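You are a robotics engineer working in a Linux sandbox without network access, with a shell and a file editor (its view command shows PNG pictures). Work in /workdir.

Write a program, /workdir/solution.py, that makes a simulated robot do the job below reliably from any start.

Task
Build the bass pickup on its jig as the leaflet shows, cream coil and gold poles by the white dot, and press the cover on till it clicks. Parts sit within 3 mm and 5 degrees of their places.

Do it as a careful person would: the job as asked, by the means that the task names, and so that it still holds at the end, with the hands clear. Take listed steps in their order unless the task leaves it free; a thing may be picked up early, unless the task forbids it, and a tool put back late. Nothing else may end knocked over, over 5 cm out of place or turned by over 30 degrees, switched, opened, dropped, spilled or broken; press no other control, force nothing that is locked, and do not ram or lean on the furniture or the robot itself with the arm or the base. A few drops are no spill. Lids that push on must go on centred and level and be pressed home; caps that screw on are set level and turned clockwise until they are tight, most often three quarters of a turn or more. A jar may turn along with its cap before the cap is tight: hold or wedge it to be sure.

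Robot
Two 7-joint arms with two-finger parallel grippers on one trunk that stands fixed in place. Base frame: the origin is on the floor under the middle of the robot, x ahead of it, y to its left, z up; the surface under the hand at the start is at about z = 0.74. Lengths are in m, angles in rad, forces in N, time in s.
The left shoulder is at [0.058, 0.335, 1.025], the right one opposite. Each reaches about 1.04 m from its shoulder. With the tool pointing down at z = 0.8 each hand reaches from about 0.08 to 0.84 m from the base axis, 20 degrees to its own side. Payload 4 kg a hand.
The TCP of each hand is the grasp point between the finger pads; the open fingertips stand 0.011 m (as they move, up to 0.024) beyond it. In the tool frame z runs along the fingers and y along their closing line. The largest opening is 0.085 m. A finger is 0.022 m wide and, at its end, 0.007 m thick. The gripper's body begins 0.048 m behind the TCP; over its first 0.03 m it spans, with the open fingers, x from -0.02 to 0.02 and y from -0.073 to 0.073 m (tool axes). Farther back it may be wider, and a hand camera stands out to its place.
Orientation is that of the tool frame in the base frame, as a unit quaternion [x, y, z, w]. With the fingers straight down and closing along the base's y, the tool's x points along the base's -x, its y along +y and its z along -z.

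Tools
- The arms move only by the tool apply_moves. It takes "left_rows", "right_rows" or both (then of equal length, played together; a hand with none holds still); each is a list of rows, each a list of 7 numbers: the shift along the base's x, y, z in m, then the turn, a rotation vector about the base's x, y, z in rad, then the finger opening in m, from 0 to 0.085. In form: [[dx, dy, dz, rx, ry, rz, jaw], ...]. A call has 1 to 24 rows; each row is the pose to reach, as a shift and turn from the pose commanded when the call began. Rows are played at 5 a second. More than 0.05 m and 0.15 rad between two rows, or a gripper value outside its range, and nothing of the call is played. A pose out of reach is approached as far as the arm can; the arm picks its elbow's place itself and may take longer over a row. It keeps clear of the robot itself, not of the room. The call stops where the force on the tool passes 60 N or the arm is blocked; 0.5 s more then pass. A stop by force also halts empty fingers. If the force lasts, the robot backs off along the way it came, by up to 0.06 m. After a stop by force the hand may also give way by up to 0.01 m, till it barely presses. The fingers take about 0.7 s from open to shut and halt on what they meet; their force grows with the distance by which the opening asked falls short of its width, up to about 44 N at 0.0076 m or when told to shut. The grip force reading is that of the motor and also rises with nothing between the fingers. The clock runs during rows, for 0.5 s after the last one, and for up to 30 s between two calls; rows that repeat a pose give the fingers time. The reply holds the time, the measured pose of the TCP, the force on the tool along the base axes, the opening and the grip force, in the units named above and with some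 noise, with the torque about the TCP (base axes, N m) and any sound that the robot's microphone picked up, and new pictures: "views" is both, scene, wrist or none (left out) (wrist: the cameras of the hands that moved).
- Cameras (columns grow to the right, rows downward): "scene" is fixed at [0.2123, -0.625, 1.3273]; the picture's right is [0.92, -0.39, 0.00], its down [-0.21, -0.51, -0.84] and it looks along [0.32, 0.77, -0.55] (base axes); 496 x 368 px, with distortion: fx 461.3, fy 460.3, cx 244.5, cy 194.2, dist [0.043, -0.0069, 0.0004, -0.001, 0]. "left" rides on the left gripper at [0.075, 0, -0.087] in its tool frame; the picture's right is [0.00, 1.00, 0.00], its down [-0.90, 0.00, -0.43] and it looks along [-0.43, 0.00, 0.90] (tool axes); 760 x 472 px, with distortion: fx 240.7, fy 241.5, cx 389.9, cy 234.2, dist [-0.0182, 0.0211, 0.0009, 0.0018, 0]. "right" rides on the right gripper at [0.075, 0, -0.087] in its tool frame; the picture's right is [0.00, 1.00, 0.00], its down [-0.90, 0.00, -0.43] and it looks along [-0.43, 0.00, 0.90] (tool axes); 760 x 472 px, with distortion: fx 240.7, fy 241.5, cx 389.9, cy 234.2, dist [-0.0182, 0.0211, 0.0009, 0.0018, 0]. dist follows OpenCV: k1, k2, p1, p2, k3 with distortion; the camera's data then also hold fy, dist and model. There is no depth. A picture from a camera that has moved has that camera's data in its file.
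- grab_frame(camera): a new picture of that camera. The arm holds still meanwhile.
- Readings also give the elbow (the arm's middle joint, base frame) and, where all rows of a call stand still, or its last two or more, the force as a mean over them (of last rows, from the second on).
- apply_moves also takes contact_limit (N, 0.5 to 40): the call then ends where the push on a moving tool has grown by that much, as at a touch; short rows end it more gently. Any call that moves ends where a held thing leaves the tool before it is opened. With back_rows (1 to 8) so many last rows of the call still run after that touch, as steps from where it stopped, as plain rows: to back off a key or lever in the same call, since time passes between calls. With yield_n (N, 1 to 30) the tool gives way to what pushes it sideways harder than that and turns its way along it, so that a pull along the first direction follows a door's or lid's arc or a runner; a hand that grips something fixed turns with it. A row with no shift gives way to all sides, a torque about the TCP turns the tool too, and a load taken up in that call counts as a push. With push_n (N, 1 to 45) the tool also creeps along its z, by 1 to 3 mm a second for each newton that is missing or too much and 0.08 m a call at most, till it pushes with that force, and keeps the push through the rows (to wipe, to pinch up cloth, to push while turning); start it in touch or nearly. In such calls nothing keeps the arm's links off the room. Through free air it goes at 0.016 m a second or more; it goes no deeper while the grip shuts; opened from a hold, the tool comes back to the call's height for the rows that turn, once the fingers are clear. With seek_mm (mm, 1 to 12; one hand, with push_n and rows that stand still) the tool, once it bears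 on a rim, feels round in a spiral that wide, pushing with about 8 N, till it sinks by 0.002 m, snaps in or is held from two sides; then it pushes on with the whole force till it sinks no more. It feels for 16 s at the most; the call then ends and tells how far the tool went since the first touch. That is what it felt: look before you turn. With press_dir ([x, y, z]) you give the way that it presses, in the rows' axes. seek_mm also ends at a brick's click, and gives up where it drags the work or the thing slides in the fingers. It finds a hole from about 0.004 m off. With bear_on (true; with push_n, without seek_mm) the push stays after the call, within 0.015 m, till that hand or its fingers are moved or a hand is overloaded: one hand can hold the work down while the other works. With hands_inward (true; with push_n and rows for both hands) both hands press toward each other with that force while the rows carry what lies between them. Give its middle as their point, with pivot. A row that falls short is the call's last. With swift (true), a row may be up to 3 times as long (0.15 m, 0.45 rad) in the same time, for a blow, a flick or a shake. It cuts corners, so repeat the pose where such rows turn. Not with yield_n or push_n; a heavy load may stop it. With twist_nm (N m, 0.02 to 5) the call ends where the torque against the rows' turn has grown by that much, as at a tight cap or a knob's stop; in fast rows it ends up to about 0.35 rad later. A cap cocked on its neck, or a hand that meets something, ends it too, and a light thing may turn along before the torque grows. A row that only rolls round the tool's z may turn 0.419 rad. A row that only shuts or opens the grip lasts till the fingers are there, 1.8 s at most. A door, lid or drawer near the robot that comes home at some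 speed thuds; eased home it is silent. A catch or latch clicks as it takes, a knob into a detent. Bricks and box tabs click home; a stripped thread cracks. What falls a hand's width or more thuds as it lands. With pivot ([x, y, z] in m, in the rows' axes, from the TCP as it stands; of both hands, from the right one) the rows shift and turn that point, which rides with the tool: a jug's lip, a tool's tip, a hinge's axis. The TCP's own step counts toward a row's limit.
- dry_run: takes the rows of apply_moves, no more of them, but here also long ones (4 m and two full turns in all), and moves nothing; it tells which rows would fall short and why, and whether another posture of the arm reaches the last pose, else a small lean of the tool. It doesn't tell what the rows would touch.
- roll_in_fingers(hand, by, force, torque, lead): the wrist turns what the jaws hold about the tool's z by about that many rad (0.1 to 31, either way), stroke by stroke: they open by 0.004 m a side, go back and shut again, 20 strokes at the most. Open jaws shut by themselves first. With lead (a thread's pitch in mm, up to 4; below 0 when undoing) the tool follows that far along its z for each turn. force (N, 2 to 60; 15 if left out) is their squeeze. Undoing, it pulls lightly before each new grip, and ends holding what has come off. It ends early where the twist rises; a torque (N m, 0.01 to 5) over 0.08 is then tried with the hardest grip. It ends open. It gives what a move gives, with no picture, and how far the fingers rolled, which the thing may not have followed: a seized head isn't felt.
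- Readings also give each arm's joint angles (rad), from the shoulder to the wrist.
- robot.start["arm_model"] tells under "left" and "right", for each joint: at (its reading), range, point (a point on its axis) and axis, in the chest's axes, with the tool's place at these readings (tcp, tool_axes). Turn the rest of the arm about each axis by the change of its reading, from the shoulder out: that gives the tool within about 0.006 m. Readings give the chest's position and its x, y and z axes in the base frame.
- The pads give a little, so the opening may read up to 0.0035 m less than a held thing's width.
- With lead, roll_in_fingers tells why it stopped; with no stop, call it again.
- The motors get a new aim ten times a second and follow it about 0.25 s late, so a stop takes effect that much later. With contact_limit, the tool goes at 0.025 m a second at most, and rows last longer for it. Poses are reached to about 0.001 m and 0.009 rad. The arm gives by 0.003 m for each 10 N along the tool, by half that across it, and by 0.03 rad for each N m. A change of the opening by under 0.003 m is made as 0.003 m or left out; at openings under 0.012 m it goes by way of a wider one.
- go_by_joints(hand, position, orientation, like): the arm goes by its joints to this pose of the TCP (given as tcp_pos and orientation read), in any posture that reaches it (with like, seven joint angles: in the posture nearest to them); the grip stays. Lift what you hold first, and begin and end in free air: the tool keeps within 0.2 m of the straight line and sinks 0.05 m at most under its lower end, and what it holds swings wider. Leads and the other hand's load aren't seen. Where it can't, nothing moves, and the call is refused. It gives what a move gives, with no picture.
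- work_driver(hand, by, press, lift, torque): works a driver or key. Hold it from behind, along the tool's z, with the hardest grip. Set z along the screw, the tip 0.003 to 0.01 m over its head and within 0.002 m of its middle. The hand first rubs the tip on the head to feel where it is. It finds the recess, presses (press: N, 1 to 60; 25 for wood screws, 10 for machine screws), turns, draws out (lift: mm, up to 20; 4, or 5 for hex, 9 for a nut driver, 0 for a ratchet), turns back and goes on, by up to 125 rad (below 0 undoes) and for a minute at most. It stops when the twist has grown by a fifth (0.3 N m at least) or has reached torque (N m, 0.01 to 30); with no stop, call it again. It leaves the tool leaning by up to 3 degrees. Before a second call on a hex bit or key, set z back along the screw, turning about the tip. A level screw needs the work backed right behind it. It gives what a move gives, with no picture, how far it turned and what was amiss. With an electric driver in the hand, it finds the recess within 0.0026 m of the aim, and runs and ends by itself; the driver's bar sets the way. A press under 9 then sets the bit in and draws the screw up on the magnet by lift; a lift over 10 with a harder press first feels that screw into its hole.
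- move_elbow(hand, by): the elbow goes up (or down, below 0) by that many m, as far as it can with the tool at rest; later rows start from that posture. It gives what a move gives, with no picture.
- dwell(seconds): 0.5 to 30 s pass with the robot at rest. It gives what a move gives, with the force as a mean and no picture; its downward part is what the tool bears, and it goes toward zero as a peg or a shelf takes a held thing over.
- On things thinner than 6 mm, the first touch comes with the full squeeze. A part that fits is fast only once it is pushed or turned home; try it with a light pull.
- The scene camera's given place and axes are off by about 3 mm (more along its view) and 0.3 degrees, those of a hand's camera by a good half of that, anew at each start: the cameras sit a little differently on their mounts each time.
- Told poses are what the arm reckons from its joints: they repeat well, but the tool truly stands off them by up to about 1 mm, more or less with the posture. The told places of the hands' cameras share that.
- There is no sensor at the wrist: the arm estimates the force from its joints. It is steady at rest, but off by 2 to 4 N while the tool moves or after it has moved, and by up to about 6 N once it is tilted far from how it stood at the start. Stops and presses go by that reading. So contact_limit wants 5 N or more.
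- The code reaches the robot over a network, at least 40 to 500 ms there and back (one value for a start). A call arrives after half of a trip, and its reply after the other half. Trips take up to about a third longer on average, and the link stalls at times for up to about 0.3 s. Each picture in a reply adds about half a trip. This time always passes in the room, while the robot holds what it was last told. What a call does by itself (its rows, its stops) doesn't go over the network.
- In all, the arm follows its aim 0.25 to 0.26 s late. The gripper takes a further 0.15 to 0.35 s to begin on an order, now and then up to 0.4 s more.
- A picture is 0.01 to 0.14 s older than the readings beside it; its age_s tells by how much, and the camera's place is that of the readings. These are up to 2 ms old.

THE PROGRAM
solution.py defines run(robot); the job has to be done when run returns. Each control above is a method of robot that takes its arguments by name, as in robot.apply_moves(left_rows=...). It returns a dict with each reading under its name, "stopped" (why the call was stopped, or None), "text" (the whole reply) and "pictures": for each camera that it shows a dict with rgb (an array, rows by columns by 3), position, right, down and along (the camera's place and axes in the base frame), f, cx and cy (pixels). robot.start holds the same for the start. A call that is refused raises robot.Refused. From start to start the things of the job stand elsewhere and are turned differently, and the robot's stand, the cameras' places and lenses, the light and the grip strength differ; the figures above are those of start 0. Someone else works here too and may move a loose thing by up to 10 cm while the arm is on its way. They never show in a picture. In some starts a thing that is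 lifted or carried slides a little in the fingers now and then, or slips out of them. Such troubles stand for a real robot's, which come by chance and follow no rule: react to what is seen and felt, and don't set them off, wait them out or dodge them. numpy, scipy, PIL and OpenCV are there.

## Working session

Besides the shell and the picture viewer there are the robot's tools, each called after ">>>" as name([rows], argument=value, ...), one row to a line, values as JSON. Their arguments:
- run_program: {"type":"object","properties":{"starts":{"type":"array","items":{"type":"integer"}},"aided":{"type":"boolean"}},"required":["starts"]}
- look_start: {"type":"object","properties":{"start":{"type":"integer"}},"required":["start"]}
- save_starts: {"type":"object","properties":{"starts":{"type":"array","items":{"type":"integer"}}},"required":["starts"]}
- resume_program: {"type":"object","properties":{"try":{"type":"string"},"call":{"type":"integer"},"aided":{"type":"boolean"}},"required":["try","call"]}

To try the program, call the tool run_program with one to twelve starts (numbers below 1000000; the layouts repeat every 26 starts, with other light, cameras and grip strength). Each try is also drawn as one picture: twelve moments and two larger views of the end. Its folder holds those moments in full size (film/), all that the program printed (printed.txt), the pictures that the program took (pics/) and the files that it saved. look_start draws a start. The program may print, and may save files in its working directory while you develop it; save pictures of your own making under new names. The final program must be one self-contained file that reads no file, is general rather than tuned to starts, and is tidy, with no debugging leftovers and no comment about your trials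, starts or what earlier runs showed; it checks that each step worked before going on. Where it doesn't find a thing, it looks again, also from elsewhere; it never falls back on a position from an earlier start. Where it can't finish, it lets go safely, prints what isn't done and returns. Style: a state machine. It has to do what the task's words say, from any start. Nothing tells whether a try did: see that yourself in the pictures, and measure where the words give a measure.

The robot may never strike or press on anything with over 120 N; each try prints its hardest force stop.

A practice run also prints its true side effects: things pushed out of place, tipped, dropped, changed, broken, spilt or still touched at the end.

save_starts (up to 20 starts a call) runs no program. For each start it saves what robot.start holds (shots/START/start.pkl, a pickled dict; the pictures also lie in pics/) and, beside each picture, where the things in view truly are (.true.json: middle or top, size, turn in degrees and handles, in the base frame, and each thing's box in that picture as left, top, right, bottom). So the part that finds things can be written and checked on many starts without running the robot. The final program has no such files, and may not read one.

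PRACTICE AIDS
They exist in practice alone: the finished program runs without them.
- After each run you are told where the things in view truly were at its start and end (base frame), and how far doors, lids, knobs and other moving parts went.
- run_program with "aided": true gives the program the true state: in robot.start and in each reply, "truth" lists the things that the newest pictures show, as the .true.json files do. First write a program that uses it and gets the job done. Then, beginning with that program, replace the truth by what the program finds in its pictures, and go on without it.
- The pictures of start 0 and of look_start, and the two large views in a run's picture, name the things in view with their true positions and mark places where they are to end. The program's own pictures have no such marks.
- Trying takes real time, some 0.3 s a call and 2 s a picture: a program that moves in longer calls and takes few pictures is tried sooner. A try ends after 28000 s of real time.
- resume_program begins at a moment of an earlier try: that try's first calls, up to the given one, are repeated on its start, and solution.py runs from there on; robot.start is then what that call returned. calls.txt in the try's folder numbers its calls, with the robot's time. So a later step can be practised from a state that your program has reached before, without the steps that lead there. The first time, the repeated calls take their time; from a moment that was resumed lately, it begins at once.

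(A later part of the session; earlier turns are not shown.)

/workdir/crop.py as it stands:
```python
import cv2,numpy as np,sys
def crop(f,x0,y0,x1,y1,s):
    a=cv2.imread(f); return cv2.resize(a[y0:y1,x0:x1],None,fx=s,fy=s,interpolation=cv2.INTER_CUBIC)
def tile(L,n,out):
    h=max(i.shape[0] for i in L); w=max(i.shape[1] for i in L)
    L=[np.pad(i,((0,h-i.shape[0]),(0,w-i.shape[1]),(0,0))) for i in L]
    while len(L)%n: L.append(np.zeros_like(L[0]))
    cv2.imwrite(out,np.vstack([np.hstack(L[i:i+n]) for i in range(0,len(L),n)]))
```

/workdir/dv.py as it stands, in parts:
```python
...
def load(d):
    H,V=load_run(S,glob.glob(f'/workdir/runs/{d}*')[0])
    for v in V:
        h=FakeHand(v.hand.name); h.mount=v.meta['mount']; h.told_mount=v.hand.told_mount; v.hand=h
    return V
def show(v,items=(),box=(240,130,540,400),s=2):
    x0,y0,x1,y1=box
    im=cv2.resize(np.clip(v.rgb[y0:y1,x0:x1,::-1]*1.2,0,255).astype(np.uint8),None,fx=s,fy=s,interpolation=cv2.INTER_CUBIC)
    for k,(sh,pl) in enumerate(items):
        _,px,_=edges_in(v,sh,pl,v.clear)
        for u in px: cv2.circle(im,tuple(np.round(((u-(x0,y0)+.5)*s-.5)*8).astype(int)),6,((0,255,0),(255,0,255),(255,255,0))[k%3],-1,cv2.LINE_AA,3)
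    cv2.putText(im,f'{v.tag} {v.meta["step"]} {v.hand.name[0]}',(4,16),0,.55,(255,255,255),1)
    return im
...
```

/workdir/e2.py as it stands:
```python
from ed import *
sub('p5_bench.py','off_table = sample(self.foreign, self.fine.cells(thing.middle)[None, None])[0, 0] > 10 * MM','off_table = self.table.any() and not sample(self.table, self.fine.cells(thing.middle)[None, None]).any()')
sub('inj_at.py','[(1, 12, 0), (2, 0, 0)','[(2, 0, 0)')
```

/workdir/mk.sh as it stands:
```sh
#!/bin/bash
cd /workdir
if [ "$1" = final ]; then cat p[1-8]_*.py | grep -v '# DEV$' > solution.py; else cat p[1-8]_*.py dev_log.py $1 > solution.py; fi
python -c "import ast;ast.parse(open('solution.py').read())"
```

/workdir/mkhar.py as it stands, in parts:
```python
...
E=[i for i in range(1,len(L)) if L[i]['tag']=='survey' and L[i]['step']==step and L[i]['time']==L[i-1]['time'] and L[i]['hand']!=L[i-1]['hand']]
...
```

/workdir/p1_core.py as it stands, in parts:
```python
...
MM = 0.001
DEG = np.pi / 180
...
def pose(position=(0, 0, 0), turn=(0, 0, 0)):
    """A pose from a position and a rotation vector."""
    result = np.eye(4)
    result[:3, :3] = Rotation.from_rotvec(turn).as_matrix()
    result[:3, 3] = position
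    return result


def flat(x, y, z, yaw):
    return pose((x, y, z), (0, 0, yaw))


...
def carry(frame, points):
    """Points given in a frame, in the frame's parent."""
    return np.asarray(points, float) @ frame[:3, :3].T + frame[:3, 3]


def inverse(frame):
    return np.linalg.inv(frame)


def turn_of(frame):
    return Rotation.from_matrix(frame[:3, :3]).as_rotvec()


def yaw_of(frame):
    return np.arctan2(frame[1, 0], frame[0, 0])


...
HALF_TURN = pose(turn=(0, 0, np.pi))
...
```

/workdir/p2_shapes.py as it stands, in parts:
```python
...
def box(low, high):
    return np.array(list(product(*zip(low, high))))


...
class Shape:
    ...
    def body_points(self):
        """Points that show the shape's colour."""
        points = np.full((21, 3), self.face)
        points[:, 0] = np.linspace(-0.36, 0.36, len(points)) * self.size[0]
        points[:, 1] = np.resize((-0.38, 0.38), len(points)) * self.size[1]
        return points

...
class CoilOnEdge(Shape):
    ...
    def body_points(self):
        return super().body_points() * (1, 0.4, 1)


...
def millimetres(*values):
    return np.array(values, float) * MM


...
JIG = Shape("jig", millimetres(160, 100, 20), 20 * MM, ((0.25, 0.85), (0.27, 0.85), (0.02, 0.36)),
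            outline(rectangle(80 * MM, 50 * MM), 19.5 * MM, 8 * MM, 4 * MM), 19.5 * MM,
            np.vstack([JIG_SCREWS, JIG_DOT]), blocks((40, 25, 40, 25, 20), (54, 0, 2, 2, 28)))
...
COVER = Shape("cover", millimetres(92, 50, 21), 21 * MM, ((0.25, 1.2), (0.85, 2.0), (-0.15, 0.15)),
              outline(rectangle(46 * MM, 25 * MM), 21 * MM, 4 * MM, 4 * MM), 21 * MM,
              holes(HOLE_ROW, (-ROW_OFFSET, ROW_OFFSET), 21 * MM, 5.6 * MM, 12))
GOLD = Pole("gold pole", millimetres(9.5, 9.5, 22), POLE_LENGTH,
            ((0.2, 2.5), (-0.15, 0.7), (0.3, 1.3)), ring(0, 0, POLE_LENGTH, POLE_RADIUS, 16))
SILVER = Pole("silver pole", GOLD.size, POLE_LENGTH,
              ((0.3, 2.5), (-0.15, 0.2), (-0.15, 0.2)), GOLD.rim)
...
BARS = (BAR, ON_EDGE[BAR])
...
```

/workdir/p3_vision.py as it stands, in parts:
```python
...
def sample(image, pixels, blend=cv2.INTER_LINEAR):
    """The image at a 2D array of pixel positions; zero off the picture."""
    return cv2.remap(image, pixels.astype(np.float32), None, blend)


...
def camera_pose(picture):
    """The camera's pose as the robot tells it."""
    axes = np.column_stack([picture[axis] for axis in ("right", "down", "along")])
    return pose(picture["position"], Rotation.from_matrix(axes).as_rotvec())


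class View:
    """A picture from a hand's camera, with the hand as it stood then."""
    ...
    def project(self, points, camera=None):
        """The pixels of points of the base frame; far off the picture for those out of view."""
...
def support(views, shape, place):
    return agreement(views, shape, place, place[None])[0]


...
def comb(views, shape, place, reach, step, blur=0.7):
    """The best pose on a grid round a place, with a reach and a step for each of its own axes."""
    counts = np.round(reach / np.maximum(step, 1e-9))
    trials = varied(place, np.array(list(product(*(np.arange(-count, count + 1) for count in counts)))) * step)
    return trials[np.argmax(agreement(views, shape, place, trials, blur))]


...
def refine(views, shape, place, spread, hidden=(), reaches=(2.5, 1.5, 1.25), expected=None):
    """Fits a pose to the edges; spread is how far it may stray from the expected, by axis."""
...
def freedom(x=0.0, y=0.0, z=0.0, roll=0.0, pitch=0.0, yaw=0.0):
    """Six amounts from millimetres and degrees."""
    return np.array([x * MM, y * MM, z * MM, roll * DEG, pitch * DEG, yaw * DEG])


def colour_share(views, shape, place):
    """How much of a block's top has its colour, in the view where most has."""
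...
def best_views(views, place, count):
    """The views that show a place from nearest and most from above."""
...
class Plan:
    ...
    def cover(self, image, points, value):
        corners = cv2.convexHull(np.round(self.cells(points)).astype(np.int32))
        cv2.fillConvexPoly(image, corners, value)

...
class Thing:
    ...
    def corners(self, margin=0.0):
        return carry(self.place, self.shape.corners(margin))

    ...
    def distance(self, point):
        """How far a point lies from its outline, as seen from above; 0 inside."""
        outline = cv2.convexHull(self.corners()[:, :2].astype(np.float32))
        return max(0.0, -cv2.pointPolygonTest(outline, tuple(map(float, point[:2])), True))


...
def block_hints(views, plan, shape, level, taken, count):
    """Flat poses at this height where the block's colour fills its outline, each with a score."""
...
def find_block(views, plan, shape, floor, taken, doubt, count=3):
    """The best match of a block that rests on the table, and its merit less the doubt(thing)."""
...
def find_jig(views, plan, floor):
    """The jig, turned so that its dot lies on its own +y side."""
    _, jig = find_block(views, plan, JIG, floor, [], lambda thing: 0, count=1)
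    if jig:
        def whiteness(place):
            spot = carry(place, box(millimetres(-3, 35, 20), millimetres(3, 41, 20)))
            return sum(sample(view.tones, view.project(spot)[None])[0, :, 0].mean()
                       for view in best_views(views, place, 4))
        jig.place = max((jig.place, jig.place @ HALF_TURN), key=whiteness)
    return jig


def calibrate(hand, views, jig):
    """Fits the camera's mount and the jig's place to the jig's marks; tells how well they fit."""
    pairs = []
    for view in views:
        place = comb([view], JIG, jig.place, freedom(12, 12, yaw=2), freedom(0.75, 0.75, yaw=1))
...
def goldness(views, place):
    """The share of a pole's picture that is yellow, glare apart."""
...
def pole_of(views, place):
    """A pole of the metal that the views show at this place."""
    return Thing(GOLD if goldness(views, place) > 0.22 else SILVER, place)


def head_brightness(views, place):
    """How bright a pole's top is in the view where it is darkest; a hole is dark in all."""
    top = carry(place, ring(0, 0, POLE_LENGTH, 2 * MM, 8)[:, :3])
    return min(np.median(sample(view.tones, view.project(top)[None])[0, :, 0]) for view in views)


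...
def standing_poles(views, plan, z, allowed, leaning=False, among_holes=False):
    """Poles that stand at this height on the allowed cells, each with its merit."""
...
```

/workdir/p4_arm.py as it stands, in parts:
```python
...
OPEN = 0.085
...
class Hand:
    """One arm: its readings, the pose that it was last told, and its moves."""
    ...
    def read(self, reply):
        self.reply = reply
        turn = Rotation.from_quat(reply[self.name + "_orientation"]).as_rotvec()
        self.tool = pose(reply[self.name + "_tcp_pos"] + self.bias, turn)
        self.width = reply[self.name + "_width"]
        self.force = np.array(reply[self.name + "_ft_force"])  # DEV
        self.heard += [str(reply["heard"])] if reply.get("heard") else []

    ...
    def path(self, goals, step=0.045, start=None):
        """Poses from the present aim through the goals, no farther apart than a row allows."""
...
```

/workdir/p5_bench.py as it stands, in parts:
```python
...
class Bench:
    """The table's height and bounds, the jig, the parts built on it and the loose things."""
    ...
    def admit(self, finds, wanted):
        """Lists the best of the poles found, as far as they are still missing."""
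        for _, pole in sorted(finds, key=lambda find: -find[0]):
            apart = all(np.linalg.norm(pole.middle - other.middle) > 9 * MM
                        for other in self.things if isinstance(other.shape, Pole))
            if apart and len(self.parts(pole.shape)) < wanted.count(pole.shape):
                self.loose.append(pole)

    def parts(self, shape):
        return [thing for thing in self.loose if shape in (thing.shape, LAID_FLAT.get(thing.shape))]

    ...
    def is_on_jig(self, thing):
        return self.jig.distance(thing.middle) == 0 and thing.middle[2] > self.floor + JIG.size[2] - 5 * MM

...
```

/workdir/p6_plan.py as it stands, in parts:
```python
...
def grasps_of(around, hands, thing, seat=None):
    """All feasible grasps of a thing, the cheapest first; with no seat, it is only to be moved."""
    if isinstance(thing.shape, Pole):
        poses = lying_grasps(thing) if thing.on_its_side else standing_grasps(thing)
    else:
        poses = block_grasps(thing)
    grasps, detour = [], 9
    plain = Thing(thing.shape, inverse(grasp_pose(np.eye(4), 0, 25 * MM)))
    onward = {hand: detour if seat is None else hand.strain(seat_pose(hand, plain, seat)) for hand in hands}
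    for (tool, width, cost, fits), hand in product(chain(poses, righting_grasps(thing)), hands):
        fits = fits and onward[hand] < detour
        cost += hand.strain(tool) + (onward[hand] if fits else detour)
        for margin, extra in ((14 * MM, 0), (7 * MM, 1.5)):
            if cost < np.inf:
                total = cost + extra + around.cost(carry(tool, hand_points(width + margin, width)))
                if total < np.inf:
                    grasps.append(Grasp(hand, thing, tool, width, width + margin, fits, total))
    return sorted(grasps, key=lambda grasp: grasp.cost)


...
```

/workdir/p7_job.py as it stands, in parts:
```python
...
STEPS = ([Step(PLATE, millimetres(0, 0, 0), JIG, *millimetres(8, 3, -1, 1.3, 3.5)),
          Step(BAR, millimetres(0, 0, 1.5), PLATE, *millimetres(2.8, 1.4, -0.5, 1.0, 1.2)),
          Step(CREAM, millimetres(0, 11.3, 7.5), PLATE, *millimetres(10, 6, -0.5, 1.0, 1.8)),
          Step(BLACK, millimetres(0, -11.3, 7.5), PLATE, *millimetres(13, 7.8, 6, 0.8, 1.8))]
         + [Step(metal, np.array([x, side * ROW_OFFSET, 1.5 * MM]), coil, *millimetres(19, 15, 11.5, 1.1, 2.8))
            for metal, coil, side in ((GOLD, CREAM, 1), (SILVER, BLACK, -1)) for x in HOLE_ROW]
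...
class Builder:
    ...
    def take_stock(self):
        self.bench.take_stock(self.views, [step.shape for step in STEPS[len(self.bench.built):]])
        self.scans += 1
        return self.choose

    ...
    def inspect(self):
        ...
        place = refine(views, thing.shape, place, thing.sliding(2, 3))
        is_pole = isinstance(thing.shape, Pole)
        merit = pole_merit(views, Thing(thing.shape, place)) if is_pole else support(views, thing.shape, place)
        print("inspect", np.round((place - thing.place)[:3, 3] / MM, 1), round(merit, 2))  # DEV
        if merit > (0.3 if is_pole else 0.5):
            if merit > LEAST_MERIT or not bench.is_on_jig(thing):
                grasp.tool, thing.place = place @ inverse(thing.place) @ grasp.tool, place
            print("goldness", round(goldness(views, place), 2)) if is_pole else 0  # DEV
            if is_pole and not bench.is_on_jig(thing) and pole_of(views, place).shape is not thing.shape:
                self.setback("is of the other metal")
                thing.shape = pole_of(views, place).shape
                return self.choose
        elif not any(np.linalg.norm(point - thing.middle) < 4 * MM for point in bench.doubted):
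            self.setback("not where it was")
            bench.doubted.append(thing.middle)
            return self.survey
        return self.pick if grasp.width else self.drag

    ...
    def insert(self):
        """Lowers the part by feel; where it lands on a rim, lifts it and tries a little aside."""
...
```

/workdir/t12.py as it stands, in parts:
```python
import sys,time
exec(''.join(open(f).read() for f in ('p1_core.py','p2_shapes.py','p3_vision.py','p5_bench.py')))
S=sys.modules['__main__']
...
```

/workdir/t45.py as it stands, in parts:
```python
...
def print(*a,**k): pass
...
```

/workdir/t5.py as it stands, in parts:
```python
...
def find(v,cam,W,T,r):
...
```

```bash
cd /workdir && cat > dp.py <<'EOF'
# loads the pictures of a try with the final build (no views.pkl)
from dv import *
import pickle,json,os
st=pickle.load(open('/workdir/shots/0/start.pkl','rb'))
class _R: start=st
def plain(d):
    import functools
    if not hasattr(View,'rgb'):
        View.rgb=functools.cached_property(lambda v: cv2.imread(v.file)[...,::-1].astype(np.float32)); View.rgb.__set_name__(View,'rgb')
    d=glob.glob(f'/workdir/runs/{d}*')[0]
    H={n:Hand(_R,n) for n in('left','right')}; V=[]
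    for f in sorted(glob.glob(d+'/pics/*.json'),key=lambda f:(int(os.path.basename(f).split('_')[0]),f)):
        b=os.path.basename(f)
        if 'true' in b or 'scene' in b or b.startswith('000'): continue
        j=json.load(open(f)); j['rgb']=np.zeros((1,1,3)); h=H['left' if 'left' in b else 'right']
        h.tool=camera_pose(j)@inverse(h.told_mount); h.width=OPEN
        v=View(j,h); del v.rgb; v.file=f[:-5]+'.png'; v.n=int(b.split('_')[0]); v.tag=b[:-5]; v.meta={'step':''}; V.append(v)
    return H,V
def scans(V):
    P=[i for i in range(1,len(V)) if V[i].n==V[i-1].n]
    return P[5::6]
def setup(H,V,e):
    b=Bench(); jig=find_jig(V[e-11:e+1],b.coarse,b.floor); P=[]
    for k,h in enumerate(H.values()):
        W=best_views([v for v in V[e-11:e+1] if v.hand is h],jig.place,3)+V[e+1+4*k:e+5+4*k]
        j=Thing(JIG,jig.place); calibrate(h,W,j); P.append(j.place)
    b.jig=Thing(JIG,flat(*np.mean([p[:3,3] for p in P],0),yaw_of(P[0]+P[1])))
    return b
EOF
cat > t47.py <<'EOF'
from dp import *
H,V=plain('043_start127'); E=scans(V); print(E)
b=setup(H,V,E[0]); print(b.jig.middle)
top=b.jig.place@pose((0,0,.02))
b.built=[Thing(s.shape,top@pose(s.seat)) for s in STEPS[:11]]
for e in E[1:4]:
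    W=V[e-15:e+1]
    b.take_stock(W,[SILVER,COVER]); print(e,[(t.shape.name,np.round(t.middle*1e3)) for t in b.loose])
    h=b.loose[0]; level=h.place[2,3]+h.shape.face; top=np.zeros_like(b.foreign); b.fine.cover(top,h.corners(),1)
    for m,p in standing_poles(W,b.fine,level,top): 
        near=best_views(W,p.place,4)
        print('   ',round(m,2),p.shape.name,np.round(p.middle*1e3),round(goldness(near,p.place),2),round(head_brightness(near,p.place),2))
pl=flat(.602,-.291,.755,0)
ims=[]
for v in best_views(V[E[1]-15:E[1]+1],pl,6):
    u=v.project(np.array([.602,-.291,.766])).astype(int); ims.append(show(v,box=(u[0]-30,u[1]-30,u[0]+30,u[1]+30),s=5))
tile(ims,6,'v/a.png')
EOF
python t47.py 2>&1 | cut -c1-200
cat > t48.py <<'EOF'
from dp import *
H,V=plain('043_start131'); E=scans(V); print(E)
b=Bench()
for e in E[:4]:
    W=V[e-11:e+1]
    for sc,place in block_hints(W,b.coarse,JIG,.74,[],50)[:3]:
        near=best_views(W,place,1)
        if not near: print('no view'); continue
        p=comb(near, JIG, place, freedom(7.5, 7.5, yaw=7.5), freedom(1.25, 1.25, yaw=1.25)); p=refine(near, JIG, p, freedom(2, 2, yaw=2), reaches=(1.5, 1.25))
        print(e,round(sc,2),np.round(place[:3,3]*1e3),round(yaw_of(place)/DEG),np.round(p[:3,3]*1e3),round(yaw_of(p)/DEG),round(support(near,JIG,p),2),round(colour_share(near,JIG,p),2),near[0].tag)
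pl=flat(.638,.085,.74,np.pi/2)
tile([show(best_views(V[e-11:e+1],pl,1)[0],[(JIG,pl)],box=(100,0,660,400),s=1) for e in E[:4]],2,'v/b.png')
for e in E[:4]:
    v=best_views(V[e-11:e+1],pl,1)[0]; print(np.round(np.median(sample(v.tones,v.project(carry(pl,JIG.body_points()))[None])[0],0),2))
EOF
python t48.py 2>&1 | cut -c1-200
```

```text
[11, 75, 96, 112, 128, 144, 160, 176, 192, 208, 224, 240, 256, 272, 288, 304, 320]
[ 0.63817534 -0.1143165   0.75      ]
75 [('pole holder', array([ 624., -280.,  747.])), ('cover', array([ 753., -245.,  751.])), ('silver pole', array([ 558., -111.,  751.]))]
    0.69 gold pole [ 603. -291.  766.] 0.41 0.78
96 [('pole holder', array([ 624., -280.,  747.])), ('cover', array([ 753., -245.,  751.]))]
    0.59 gold pole [ 603. -291.  766.] 0.58 0.94
    0.11 gold pole [ 562. -296.  766.] 0.48 0.32
    0.15 gold pole [ 594. -264.  766.] 0.62 0.31
    0.25 gold pole [ 641. -295.  766.] 0.36 0.42
    0.13 gold pole [ 673. -295.  766.] 0.24 0.4
    0.15 gold pole [ 561. -264.  766.] 0.4 0.35
    0.22 gold pole [ 641. -263.  766.] 0.28 0.45
    0.11 gold pole [ 673. -263.  766.] 0.28 0.42
    0.12 gold pole [ 594. -296.  766.] 0.44 0.19
112 [('pole holder', array([ 624., -280.,  747.])), ('cover', array([ 753., -246.,  751.]))]
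    0.66 gold pole [ 603. -291.  766.] 0.6 0.95
    0.15 gold pole [ 572. -286.  766.] 0.54 0.29
    0.2 gold pole [ 604. -254.  766.] 0.66 0.28
    0.11 gold pole [ 668. -254.  766.] 0.4 0.22
    0.18 gold pole [ 572. -254.  766.] 0.54 0.31
    0.15 gold pole [ 636. -286.  766.] 0.42 0.21
    0.17 gold pole [ 668. -286.  766.] 0.32 0.17
    0.21 gold pole [ 603. -277.  766.] 0.79 0.46
    0.09 gold pole [ 635. -254.  766.] 0.32 0.28
[11, 23, 35, 47, 68]
11 0.67 [636.  86. 740.] 90 [641.  83. 740.] 90 0.53 1.0 007_left
11 0.43 [612.  52. 740.] 0 [605.  47. 740.] 6 0.28 0.47 008_left
11 0.43 [612. 118. 740.] 0 [606. 113. 740.] 0 0.22 0.66 008_left
23 0.79 [638.  88. 740.] 90 [641.  87. 740.] 90 0.55 0.9 015_left
23 0.44 [610.  60. 740.] 0 [607.  60. 740.] -1 0.39 0.75 014_right
23 0.42 [610. 116. 740.] 0 [609. 115. 740.] 0 0.29 0.72 015_left
35 0.78 [638.  86. 740.] 90 [642.  84. 740.] 90 0.55 0.9 023_left
35 0.44 [610. 116. 740.] 0 [610. 111. 740.] 0 0.3 0.57 023_left
35 0.43 [610.  56. 740.] 0 [607.  49. 740.] 5 0.35 0.58 023_left
47 0.66 [636.  86. 740.] 90 [641.  83. 740.] 90 0.51 1.0 031_left
47 0.43 [612.  52. 740.] 0 [604.  47. 740.] 6 0.28 0.47 033_left
47 0.43 [612. 118. 740.] 0 [605. 113. 740.] 0 0.24 0.66 033_left
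[0.55 0.43 0.12]
[0.42 0.5  0.18]
[0.61 0.46 0.14]
[0.55 0.45 0.12]
```

View /workdir/v/b.png

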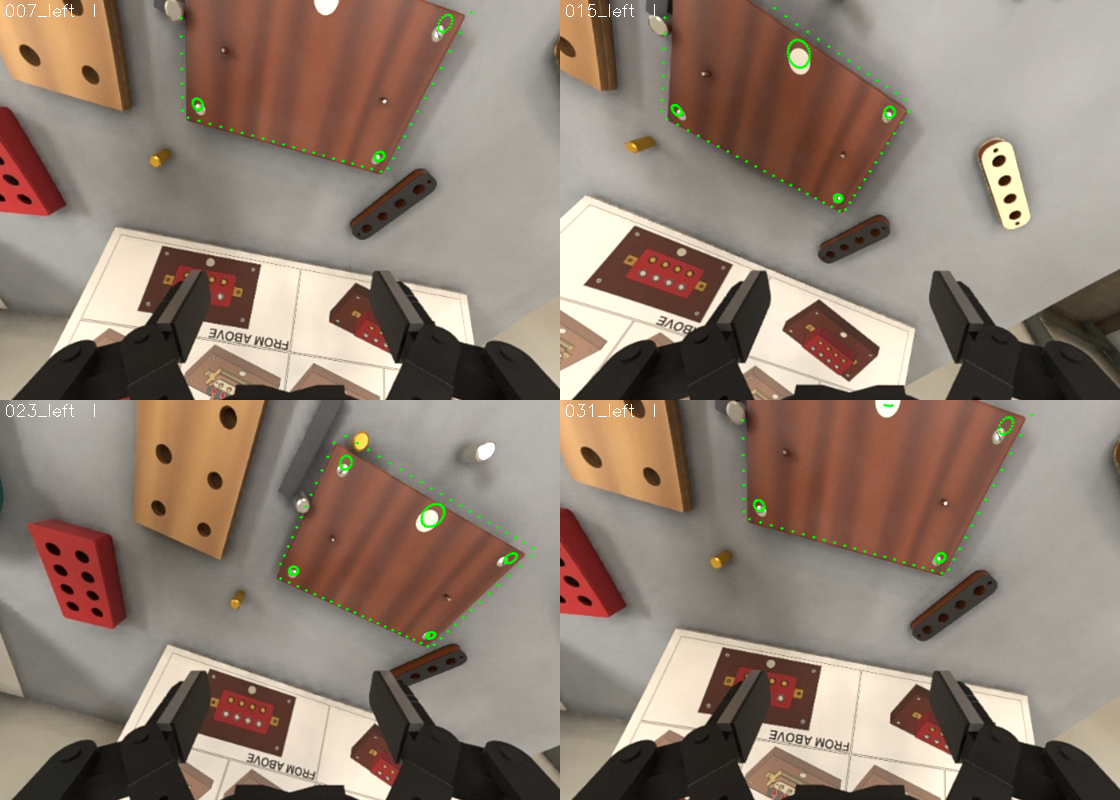

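View /workdir/v/a.png

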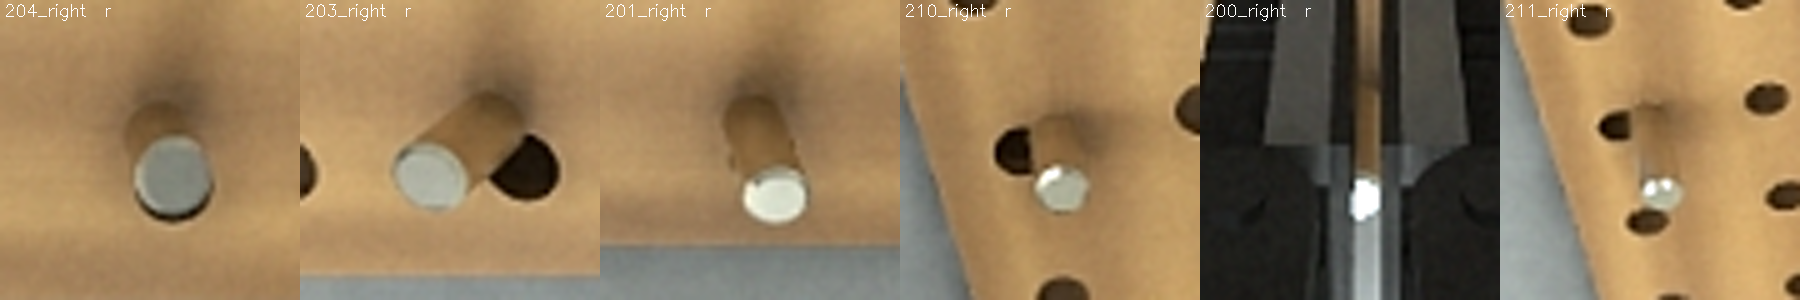

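```bash
cd /workdir && python - <<'EOF'
import glob,re,numpy as np
G={'gold':[],'silver':[]}
for f in glob.glob('runs/0[12-4]*/log.txt'):
    cur=None
    for l in open(f):
        m=re.match(r'== \[\d+\].*? (gold|silver) pole \[(.*?)\]',l)
        if l.startswith('=='): cur=m
        if l.startswith('goldness') and cur: G[cur[1]].append((float(l.split()[1]),f[5:19],cur[2]))
print(len(G['gold']),sorted(G['gold'])[:8]); print(len(G['silver']),sorted(G['silver'])[-8:])
EOF
cat t19.py
```

```text
266 [(0.44, '040_start1080/', '603. -12. 771.'), (0.5, '040_start1080/', '596. -19. 765.'), (0.54, '033_start1069/', '734.  61. 751.'), (0.56, '032_start1044/', '629. -15. 792.'), (0.56, '032_start1044/', '632. -15. 792.'), (0.58, '032_start1044/', '628. -14. 792.'), (0.65, '015_start2/log', '743.  77. 751.'), (0.74, '032_start1053/', '665.  57. 751.')]
264 [(0.24, '040_start1080/', '595. -17. 765.'), (0.25, '041_start1080/', '594. -18. 766.'), (0.25, '042_start1080/', '595. -18. 765.'), (0.47, '040_start1080/', '603. -12. 771.'), (0.47, '041_start1080/', '604. -13. 771.'), (0.56, '032_start1044/', '634. -14. 792.'), (0.58, '032_start1044/', '633. -14. 792.'), (0.6, '032_start1044/', '633. -14. 792.')]
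from dv import *
import dv,io,contextlib
from multiprocessing import Pool
# stock on the first scan of each run against the truth
def one(d):
    n=int(d.split('start')[1]); V=load(d[5:]); jig=V[-1].meta['jig'][1]; S_=[]; js=[]
    for name in('left','right'):
        W=[v for v in V if v.hand.name==name]; h=FakeHand(name); h.mount=h.told_mount=W[-1].hand.told_mount
        for v in W: v.hand=h
        P=[v for v in W if v.tag=='prepare'][-6:]; j=Thing(JIG,jig.copy())
        calibrate(h,best_views(P,jig,3)+[v for v in W if v.tag=='calibrate'][-4:],j); S_+=P; js.append(j.place)
    mid=np.mean([p[:3,3] for p in js],0)
    for v in S_: v.tool=shifted(v.tool,mid-js[v.hand.name=='right'][:3,3])
    b=Bench(); b.jig=Thing(JIG,flat(*mid,yaw_of(js[0]+js[1]))); t=time.time()
    o=io.StringIO()
    with contextlib.redirect_stdout(o): b.take_stock(S_,[s.shape for s in STEPS])
    bad=[]; T=[x for x in layout(n)]; ms=[]; gs=[]
    for th in b.loose:
        key={'base plate':'plate','cover':'cover'}.get(th.shape.name,th.shape.name)
        e=min([np.linalg.norm(x[1]-th.middle) for x in T if key in x[0]] or [9])
        if e>3*MM: bad.append((th.shape.name,np.round(th.middle*1e3),round(e*1e3)))
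        near=best_views(S_,th.place,4 if isinstance(th.shape,Pole) else 3)
        if isinstance(th.shape,Pole): gs.append(f'{goldness(near,th.place)*100:.0f}/{support(near,GOLD,th.place)*100:.0f}')
        else: ms.append(f'{support(near,th.shape,th.place)*100:.0f}')
    return ' '.join(map(str,(d[5:],len(b.loose),bad,round(time.time()-t),'fallen',o.getvalue().count('fallen'),*ms,'|',*gs)))
if __name__=='__main__':
    with Pool(2) as p:
        for r in p.imap(one,sorted(glob.glob('runs/'+sys.argv[1]))): print(r,flush=True)
```

```bash
cd /workdir && cat > t49.py <<'EOF'
from dp import *
import dv
dv.LEAST_MERIT=0.3
from multiprocessing import Pool
def one(d):
    H,V=plain(d); E=scans(V); e=E[0]; b=Bench(); out=[]; t=time.time()
    for r in (-8,-4,0,4,8):
        m,j=find_block(V[e-11:e+1],b.coarse,JIG,.74+r*MM,[],lambda t:0,count=1); out.append(f'{m:.2f}')
    return d,*out,round(time.time()-t,1)
if __name__=='__main__':
    with Pool(2) as p:
        for r in p.imap(one,[d[5:] for d in sorted(glob.glob('runs/043*')+glob.glob('runs/035*')+glob.glob('runs/034*')+glob.glob('runs/033*'))]): print(*r,flush=True)
EOF
python t49.py; python - <<'EOF'
import sys; sys.path.insert(0,'/workdir')
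from dp import *
H,V=plain('043_start131'); E=scans(V); b=setup(H,V,E[3]); print(b.jig.middle)
for h in H.values():
    o=inverse(h.told_mount)@h.mount; print(np.round(o[:3,3]/MM,1),np.round(turn_of(o)/DEG,2))
EOF
```

```text
033_start1069 0.54 0.86 0.86 0.80 0.59 5.9
033_start1071 0.52 0.51 0.86 0.58 0.49 6.3
033_start1078 0.41 0.69 0.92 0.70 0.42 6.5
034_start1070 0.52 0.87 0.78 0.51 0.40 6.4
034_start1073 0.38 0.64 0.92 0.79 0.46 5.9
034_start1075 0.37 0.51 0.80 0.90 0.50 5.6
034_start1080 0.39 0.59 0.90 0.84 0.45 5.5
034_start1087 0.56 0.82 0.90 0.55 0.40 6.0
034_start1088 0.49 0.51 0.83 0.60 0.49 6.5
035_start104 0.54 0.82 0.90 0.54 0.42 5.8
035_start105 0.44 0.48 0.80 0.70 0.50 6.1
035_start112 0.44 0.68 0.90 0.81 0.40 6.4
043_start120 0.38 0.65 0.89 0.80 0.41 5.4
043_start121 0.61 0.84 0.83 0.46 0.44 5.5
043_start122 0.49 0.78 0.92 0.61 0.45 5.5
043_start123 0.44 0.73 0.92 0.74 0.47 5.4
043_start124 0.54 0.79 0.90 0.67 0.46 5.9
043_start125 0.54 0.84 0.86 0.48 0.36 5.6
043_start126 0.52 0.52 0.86 0.63 0.49 6.1
043_start127 0.38 0.40 0.66 0.87 0.46 6.2
043_start128 0.49 0.63 0.84 0.51 0.37 6.5
043_start129 0.58 0.85 0.88 0.50 0.45 6.1
043_start130 0.40 0.54 0.85 0.86 0.48 6.1
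043_start131 0.66 0.91 0.53 0.51 0.42 6.1Traceback (most recent call last):
  File "<stdin>", line 3, in <module>
  File "/workdir/dp.py", line 25, in setup
    W=best_views([v for v in V[e-11:e+1] if v.hand is h],jig.place,3)+V[e+1+4*k:e+5+4*k]
                                                         ^^^^^^^^^
AttributeError: 'NoneType' object has no attribute 'place'
```

```bash
cd /workdir && python - <<'EOF'
def rep(f,a,b):
    s=open(f).read(); assert s.count(a)==1,(f,a,s.count(a)); open(f,'w').write(s.replace(a,b))
rep('p3_vision.py','''    """The jig, turned so that its dot lies on its own +y side."""
    _, jig = find_block(views, plan, JIG, floor, [], lambda thing: 0, count=1)
    if jig:
        def whiteness(place):
            spot = carry(place, box(millimetres(-3, 35, 20), millimetres(3, 41, 20)))
            return sum(sample(view.tones, view.project(spot)[None])[0, :, 0].mean()
                       for view in best_views(views, place, 4))
        jig.place = max((jig.place, jig.place @ HALF_TURN), key=whiteness)
    return jig
''','''    """The jig, turned so that its dot lies on its own +y side.

    To a camera that is not yet calibrated, it may seem to stand higher or lower than it does."""
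    def whiteness(place):
        spot = carry(place, box(millimetres(-3, 35, 20), millimetres(3, 41, 20)))
        return sum(sample(view.tones, view.project(spot)[None])[0, :, 0].mean()
                   for view in best_views(views, place, 4))

    _, jig = max((find_block(views, plan, JIG, floor + rise, [], lambda thing: 0, count=1)
                  for rise in millimetres(0, -4, 4, -8, 8)), key=lambda find: find[0])
    if jig:
        place = max((jig.place, jig.place @ HALF_TURN), key=whiteness)
        jig.place = flat(*place[:2, 3], floor, yaw_of(place))
    return jig
''')
rep('p5_bench.py','''            if apart and len(self.parts(pole.shape)) < wanted.count(pole.shape):
                self.loose.append(pole)
''','''            missing = [metal for metal in [pole.shape] + [GOLD, SILVER] * self.mirrors_colour(pole)
                       if len(self.parts(metal)) < wanted.count(metal)]
            if apart and missing:
                self.loose.append(Thing(missing[0], pole.place))

    def mirrors_colour(self, thing):
        """Whether this is a pole on or against something coloured, where its metal cannot be told."""
        return isinstance(thing.shape, Pole) and any(
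            other.distance(thing.middle) < 8 * MM for other in self.things if other.shape not in (GOLD, SILVER, *BARS))
''')
rep('p6_plan.py','''    grasps, detour = [], 9
''','''    grasps, detour = [], 9
    seat = None if around.bench.mirrors_colour(thing) else seat
''')
rep('p7_job.py','''            if is_pole and not bench.is_on_jig(thing) and pole_of(views, place).shape is not thing.shape:
''','''            if is_pole and not bench.mirrors_colour(thing) and pole_of(views, place).shape is not thing.shape:
''')
EOF
cat mkhar.py; python t47.py 2>&1 | grep -v '^   ' | cut -c1-200; python - <<'EOF'
import sys; sys.path.insert(0,'/workdir')
from dp import *
H,V=plain('043_start131'); E=scans(V); b=setup(H,V,E[3]); print(b.jig.middle)
for h in H.values():
    o=inverse(h.told_mount)@h.mount; print(np.round(o[:3,3]/MM,1),np.round(turn_of(o)/DEG,2))
EOF
grep -n "" runs/043_start127/calls.txt | sed -n '198,216p' | cut -c1-160
```

```text
# harness that resumes RUN after the first survey at or past STEP (nth)
import sys,pickle,re,glob,numpy as np
d=glob.glob(f'/workdir/runs/{sys.argv[1]}*')[0]; step=int(sys.argv[2]); nth=int(sys.argv[3]) if len(sys.argv)>3 else 0
L=pickle.load(open(d+'/views.pkl','rb'))
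E=[i for i in range(1,len(L)) if L[i]['tag']=='survey' and L[i]['step']==step and L[i]['time']==L[i-1]['time'] and L[i]['hand']!=L[i-1]['hand']]
i=E[5+6*nth]; m=L[i]
bias={h:[float(x) for x in re.search(h+r' bias \[(.*?)\]',open(d+'/log.txt').read()).group(1).split()] for h in('left','right')}
mounts={l['hand']:l['mount'].tolist() for l in L[:i+1]}
open('/workdir/har_x.py','a' if len(sys.argv)>4 else 'w').write(('' if len(sys.argv)>4 else '''
_H = {}
def run(robot):
    b = Builder(robot)
    h = _H[min(_H, key=lambda t: abs(t - robot.start['time']))]
    for hand in b.hands:
        hand.mount = np.array(h['mounts'][hand.name]); hand.correct(millimetres(*h['bias'][hand.name]))
    b.bench.floor = h['floor']
    b.bench.jig = Thing(JIG, np.array(h['jig']))
    b.bench.built = [Thing(s.shape, np.array(p)) for s, p in zip(STEPS, h['built'])]
    b.prepare = b.survey
    global TIME_ALLOWED
    TIME_ALLOWED = robot.start['time'] + 900
    b.run()
    _print(''.join(l[:150] for l in _lines)[-1800:])
_lg = Builder.let_go
def _l(self, margin):
    righting = self.held.shape in LAID_FLAT
    if righting: self.hand.view()
    _lg(self, margin)
    if righting: self.hand.view()
Builder.let_go = _l
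''')+f"_H[{m['time']}] = {dict(mounts=mounts,bias=bias,floor=float(m['floor']),jig=m['jig'][1].tolist(),built=[p.tolist() for _,p in m['built']])}\n")
print(d.split('/')[-1],m['time'],[l.strip() for l in open(d+'/calls.txt') if abs(float(l.split()[1])-m['time'])<0.3])
[11, 75, 96, 112, 128, 144, 160, 176, 192, 208, 224, 240, 256, 272, 288, 304, 320]
[ 0.63816946 -0.11431822  0.75      ]
75 [('pole holder', array([ 624., -280.,  747.])), ('cover', array([ 753., -245.,  751.])), ('silver pole', array([ 558., -111.,  751.]))]
96 [('pole holder', array([ 624., -280.,  747.])), ('cover', array([ 753., -245.,  751.])), ('silver pole', array([ 603., -291.,  766.]))]
112 [('pole holder', array([ 624., -280.,  747.])), ('cover', array([ 753., -246.,  751.])), ('silver pole', array([ 603., -291.,  766.]))]
[0.63787084 0.0850438  0.75      ]
[ 0.3 -1.1 -5.7] [-0.12  0.06 -0.1 ]
[-2.9  1.   1. ] [-0.1  -0.08  0.17]
198:198 493.3 s dry_run
199:199 495.5 s apply_moves
200:200 496.6 s apply_moves
201:201 499.4 s apply_moves
202:202 500.8 s apply_moves
203:203 503.8 s apply_moves
204:204 504.9 s apply_moves
205:205 508.0 s apply_moves
206:206 509.4 s apply_moves
207:207 510.3 s apply_moves
208:208 511.7 s apply_moves
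209:209 513.4 s apply_moves
210:210 515.4 s apply_moves
211:211 519.3 s apply_moves
212:212 521.3 s apply_moves
213:213 523.4 s apply_moves
214:214 525.7 s apply_moves
215:215 527.7 s apply_moves
216:216 529.8 s apply_moves
```

```bash
cd /workdir && ls -d runs/0[23]* | wc -l; timeout 560 python t19.py '03[1-3]*' 2>&1 | cut -d'|' -f1 | cut -c1-140
```

```text
52
031_start52 14 [] 10 fallen 0 86 95 84 93 79 103 
031_start53 14 [] 14 fallen 0 90 93 87 95 86 75 
031_start60 14 [] 17 fallen 0 87 92 88 95 88 86 
031_start67 14 [] 11 fallen 0 90 95 81 96 86 93 
031_start69 14 [] 14 fallen 0 88 95 85 94 83 77 
031_start71 14 [] 10 fallen 0 79 95 80 97 78 77 
031_start72 14 [] 10 fallen 0 85 95 86 96 84 84 
031_start76 14 [] 10 fallen 0 88 95 88 95 85 92 
032_start1043 14 [] 11 fallen 0 87 95 83 93 88 97 
032_start1044 14 [] 10 fallen 0 88 96 88 96 89 92 
032_start1047 14 [] 10 fallen 0 89 95 84 94 84 91 
032_start1050 14 [] 11 fallen 0 92 96 84 95 82 100 
032_start1053 14 [] 11 fallen 0 85 95 85 96 84 90 
032_start1061 14 [] 11 fallen 0 81 95 80 94 84 101 
033_start1069 14 [] 11 fallen 0 85 95 82 97 85 98 
033_start1071 14 [] 12 fallen 0 89 96 84 96 81 86 
033_start1078 14 [] 11 fallen 0 86 96 84 96 83 91 
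```

```bash
cd /workdir && cat > mkhar2.py <<'EOF'
# harness for a try made with the final build: RUN, number of built parts
import sys
run,n=sys.argv[1],int(sys.argv[2]); sys.argv=sys.argv[:1]
from dp import *
H,V=plain(run); E=scans(V); e=E[0]
b=Bench(); jig=find_jig(V[e-11:e+1],b.coarse,b.floor); P=[]
for k,h in enumerate(H.values()):
    j=Thing(JIG,jig.place); calibrate(h,best_views([v for v in V[e-11:e+1] if v.hand is h],jig.place,3)+V[e+1+4*k:e+5+4*k],j); P.append(j.place)
mid=np.mean([p[:3,3] for p in P],0); J=flat(*mid,yaw_of(P[0]+P[1]))
top=J@pose((0,0,.02))
d=dict(mounts={k:h.mount.tolist() for k,h in H.items()},bias={k:((mid-p[:3,3])*1e3).tolist() for k,p in zip(H,P)},floor=.74,jig=J.tolist(),built=[(top@pose(s.seat)).tolist() for s in STEPS[:n]])
src=open('har_x.py').read().split('\n_H[')[0]
open('har_x.py','w').write(src+f'\n_H[0] = {d}\n'); print(d['bias'])
EOF
python mkhar2.py 043_start127 11 && ./mk.sh har_x.py && (nohup python t45.py /workdir 032_start1044 032_start1053 033_start1069 034_start1080 034_start1073 034_start1087 034_start1088 040_start1080 > v/t45.out 2>&1 &)
```

```text
Traceback (most recent call last):
  File "/workdir/mkhar2.py", line 5, in <module>
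    H,V=plain(run); E=scans(V); e=E[0]
        ~~~~~^^^^^
  File "/workdir/dp.py", line 10, in plain
    d=glob.glob(f'/workdir/runs/{d}*')[0]
      ~~~~~~~~~~~~~~~~~~~~~~~~~~~~~~~~^^^
IndexError: list index out of range
```

>>> resume_program(try="043_start127", call=215)

```text
start 127: the program ran to its end; ended at 915 s after 145 calls; force stops 0; side effects: none; picture: runs/044_start127/film.png
truly, at the start (base frame, m): brass base plate middle [0.428, -0.145, 0.749], turned 41.0 degrees; ferrite bar middle [0.473, -0.025, 0.743], turned -47.0 degrees; cream coil middle [0.618, 0.012, 0.746], turned -172.0 degrees; black coil middle [0.729, -0.031, 0.746], turned 95.0 degrees; gold pole piece middle [0.693, -0.382, 0.751], turned -97.0 degrees; gold pole piece middle [0.835, -0.289, 0.751], turned 44.0 degrees; gold pole piece middle [0.505, -0.293, 0.751], turned -45.0 degrees; gold pole piece middle [0.772, -0.112, 0.751], turned 159.0 degrees; silver pole piece middle [0.77, -0.143, 0.751], turned 95.0 degrees; silver pole piece middle [0.557, -0.112, 0.751], turned 100.0 degrees; silver pole piece middle [0.481, -0.331, 0.751], turned 164.0 degrees; silver pole piece middle [0.584, -0.351, 0.751], turned -49.0 degrees; pickup cover middle [0.752, -0.246, 0.751], turned -78.0 degrees; pole holder middle [0.623, -0.28, 0.747], turned 0.0 degrees; switch tip middle [0.571, -0.649, 0.806], turned -90.0 degrees; knurled nut middle [0.571, -0.649, 0.791], turned -90.0 degrees
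truly, at the end (base frame, m): brass base plate middle [0.637, -0.115, 0.769], turned 90.0 degrees; cream coil middle [0.626, -0.115, 0.774], turned -90.0 degrees; black coil middle [0.649, -0.115, 0.774], turned 90.0 degrees; gold pole piece middle [0.626, -0.143, 0.773], turned -16.0 degrees; silver pole piece middle [0.602, -0.291, 0.766], turned -38.0 degrees; pickup cover middle [0.752, -0.246, 0.751], turned -78.0 degrees; switch tip middle [0.571, -0.649, 0.806], turned -90.0 degrees; knurled nut middle [0.571, -0.649, 0.791], turned -90.0 degrees; black knob middle [0.578, -0.699, 0.805], turned -90.0 degrees; knurled nut middle [0.578, -0.699, 0.791], turned -90.0 degrees; pole holder middle [0.623, -0.28, 0.747], turned 0.0 degrees; new panel middle [0.579, -0.705, 0.784], turned -82.0 degrees; black knob middle [0.587, -0.758, 0.805], turned -90.0 degrees; guitar body middle [0.673, -0.618, 0.774], turned -90.0 degrees; knurled nut middle [0.587, -0.758, 0.791], turned -90.0 degrees
base plate: the jig is not where it seemed to be
base plate: the jig is not where it seemed to be
base plate: the jig is not where it seemed to be
base plate: the jig is not where it seemed to be
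base plate: the jig is not where it seemed to be
base plate: the jig is not in sight
base plate: the jig is not in sight
base plate: the jig is not in sight
base plate: the jig is not in sight
base plate: the jig is not in sight
base plate: the jig is not in sight
base plate: the jig is not in sight
base plate: the jig is not in sight
base plate: the jig is not in sight
base plate: the jig is not in sight
Stopped (the jig is not in sight). Not done: base plate, ferrite bar, cream coil, black coil, gold pole, gold pole, gold pole, gold pole, silver pole, silver pole, silver pole, silver pole, cover, pressing the cover home
```

```bash
cd /workdir && sed -i 's/^run,n=/RUN,n=/; s/plain(run)/plain(RUN)/' mkhar2.py && python mkhar2.py 043_start127 11 && ./mk.sh har_x.py && tail -c 300 solution.py && (nohup python t45.py /workdir 032_start1044 032_start1053 033_start1069 034_start1080 034_start1073 034_start1087 034_start1088 040_start1080 > v/t45.out 2>&1 &)
```

```text
{'left': [0.41501531969501126, -0.2136881115631789, 0.0], 'right': [-0.41501531969501126, 0.21368811156316503, 0.0]}
2838, -0.0014713035923565876, 0.0, -0.12380158614542609], [0.0, 0.0, 1.0, 0.7615], [0.0, 0.0, 0.0, 1.0]], [[-0.0014713035923565876, -0.9999989176322838, 0.0, 0.6494554745039384], [0.9999989176322838, -0.0014713035923565876, 0.0, -0.1048016067104127], [0.0, 0.0, 1.0, 0.7615], [0.0, 0.0, 0.0, 1.0]]]}
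```

>>> resume_program(try="043_start127", call=215)

```text
start 127: the program ran to its end; ended at 665 s after 50 calls; force stops 0; side effects: none; picture: runs/045_start127/film.png
truly, at the start (base frame, m): brass base plate middle [0.428, -0.145, 0.749], turned 41.0 degrees; ferrite bar middle [0.473, -0.025, 0.743], turned -47.0 degrees; cream coil middle [0.618, 0.012, 0.746], turned -172.0 degrees; black coil middle [0.729, -0.031, 0.746], turned 95.0 degrees; gold pole piece middle [0.693, -0.382, 0.751], turned -97.0 degrees; gold pole piece middle [0.835, -0.289, 0.751], turned 44.0 degrees; gold pole piece middle [0.505, -0.293, 0.751], turned -45.0 degrees; gold pole piece middle [0.772, -0.112, 0.751], turned 159.0 degrees; silver pole piece middle [0.77, -0.143, 0.751], turned 95.0 degrees; silver pole piece middle [0.557, -0.112, 0.751], turned 100.0 degrees; silver pole piece middle [0.481, -0.331, 0.751], turned 164.0 degrees; silver pole piece middle [0.584, -0.351, 0.751], turned -49.0 degrees; pickup cover middle [0.752, -0.246, 0.751], turned -78.0 degrees; pole holder middle [0.623, -0.28, 0.747], turned 0.0 degrees; switch tip middle [0.571, -0.649, 0.806], turned -90.0 degrees; knurled nut middle [0.571, -0.649, 0.791], turned -90.0 degrees
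truly, at the end (base frame, m): brass base plate middle [0.638, -0.115, 0.769], turned 90.0 degrees; cream coil middle [0.627, -0.115, 0.774], turned -90.0 degrees; black coil middle [0.65, -0.116, 0.774], turned 90.0 degrees; gold pole piece middle [0.627, -0.125, 0.773], turned -69.0 degrees; gold pole piece middle [0.627, -0.144, 0.773], turned -16.0 degrees; silver pole piece middle [0.65, -0.125, 0.773], turned 171.0 degrees; silver pole piece middle [0.65, -0.144, 0.773], turned -172.0 degrees; pickup cover middle [0.638, -0.115, 0.773], turned -90.0 degrees; switch tip middle [0.571, -0.649, 0.806], turned -90.0 degrees; knurled nut middle [0.571, -0.649, 0.791], turned -90.0 degrees; black knob middle [0.578, -0.699, 0.805], turned -90.0 degrees; knurled nut middle [0.578, -0.699, 0.791], turned -90.0 degrees; pole holder middle [0.623, -0.28, 0.747], turned 0.0 degrees; new panel middle [0.579, -0.705, 0.784], turned -82.0 degrees; black knob middle [0.587, -0.758, 0.805], turned -90.0 degrees; guitar body middle [0.673, -0.618, 0.774], turned -90.0 degrees
  stock pol[622,-279,747] cov[750,-245,750] sil[601,-290,766]
== [11] v12 t=542.3 silver pole [ 601. -290.  766.] right twist 124 lean [-0.  0.] open 24 fits False cost 9.2 [498. -57. 773.]
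inspect [1.5 1.4 0. ] 0.79
goldness 0.42
pick short 0.1 width 0.0091
set down short 0.2
== [11] v13 t=597.0 silver pole [498. -57. 751.] right twist 122 lean [ 0. -0.] open 24 fits True cost 0.4 
inspect [0.1 0.1 0. ] 0.72
goldness 0.0
pick short 0.3 width 0.0091
insert (0, 0) 11.0 [ 0.1 -0. ]
bright 0.96 seated [-0.  -0.5  0.4] [ 0. -0.  0.] 0.9
== [12] v17 t=618.0 cover [ 750. -245.  750.] right twist 85 lean [-0.  0.] open 64 fits True cost 1.3 
inspect [ 1.   1.2 -0. ] 0.96
pick short -0.1 width 0.0502
free [-0.2  0.1  0.1] -0.1 0.86 held [-0.3  0.  -0. ] [ 0.  -0.   0.1] 0.86
insert (0, 0) 1.7 [0.4 0.5]
seated [ 0.2 -0.5  1.7] [-0.1  0.2  0.2] 0.91
press 15 0.8075 []
   ! press right True ['heard: snap']
press 25 0.8066 ['snap']
   ! press right False []
   ! press right False ['stopped in row 1 (right hand): the held thing left the tool; the commanded pose is now the measured one']
seated [-0.2  0.2  0.5] [ 0.3  0.2 -0.2] 0.88
The pickup is built and its cover has clicked home.
```

```bash
cd /workdir && cat v/t45.out | cut -c1-170
```

```text
1044 164 5 miss 0 ['[647, -44, 786]/90 e0.3']
```

```bash
cd /workdir && cat > endv.py <<'EOF'
# last close picture of the jig in each try of a run
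import sys
RUN=sys.argv[1]; sys.argv=sys.argv[:1]
from dp import *
ims=[]
for d in sorted(glob.glob(f'runs/{RUN}*')):
    H,V=plain(d[5:]); v=V[-1]
    im=show(v,box=(210,120,470,330),s=1.5); cv2.putText(im,d[9:],(4,305),0,.7,(0,255,255),2); ims.append(im)
tile(ims,4,'v/a.png')
EOF
python endv.py 043; sleep 240; cat v/t45.out | cut -c1-170
```

```text
1044 164 5 miss 0 ['[647, -44, 786]/90 e0.3']
1080 168 9 miss 0 ['[679, -213, 751]/0 e9000.0', '[519, -118, 751]/0 e9000.0', '[464, -59, 751]/0 e9000.0']
1080 195 11 miss 0 ['[596, -19, 765]/90 e3.0']
1080 211 11 miss 0 ['[595, -19, 765]/90 e2.1']
```

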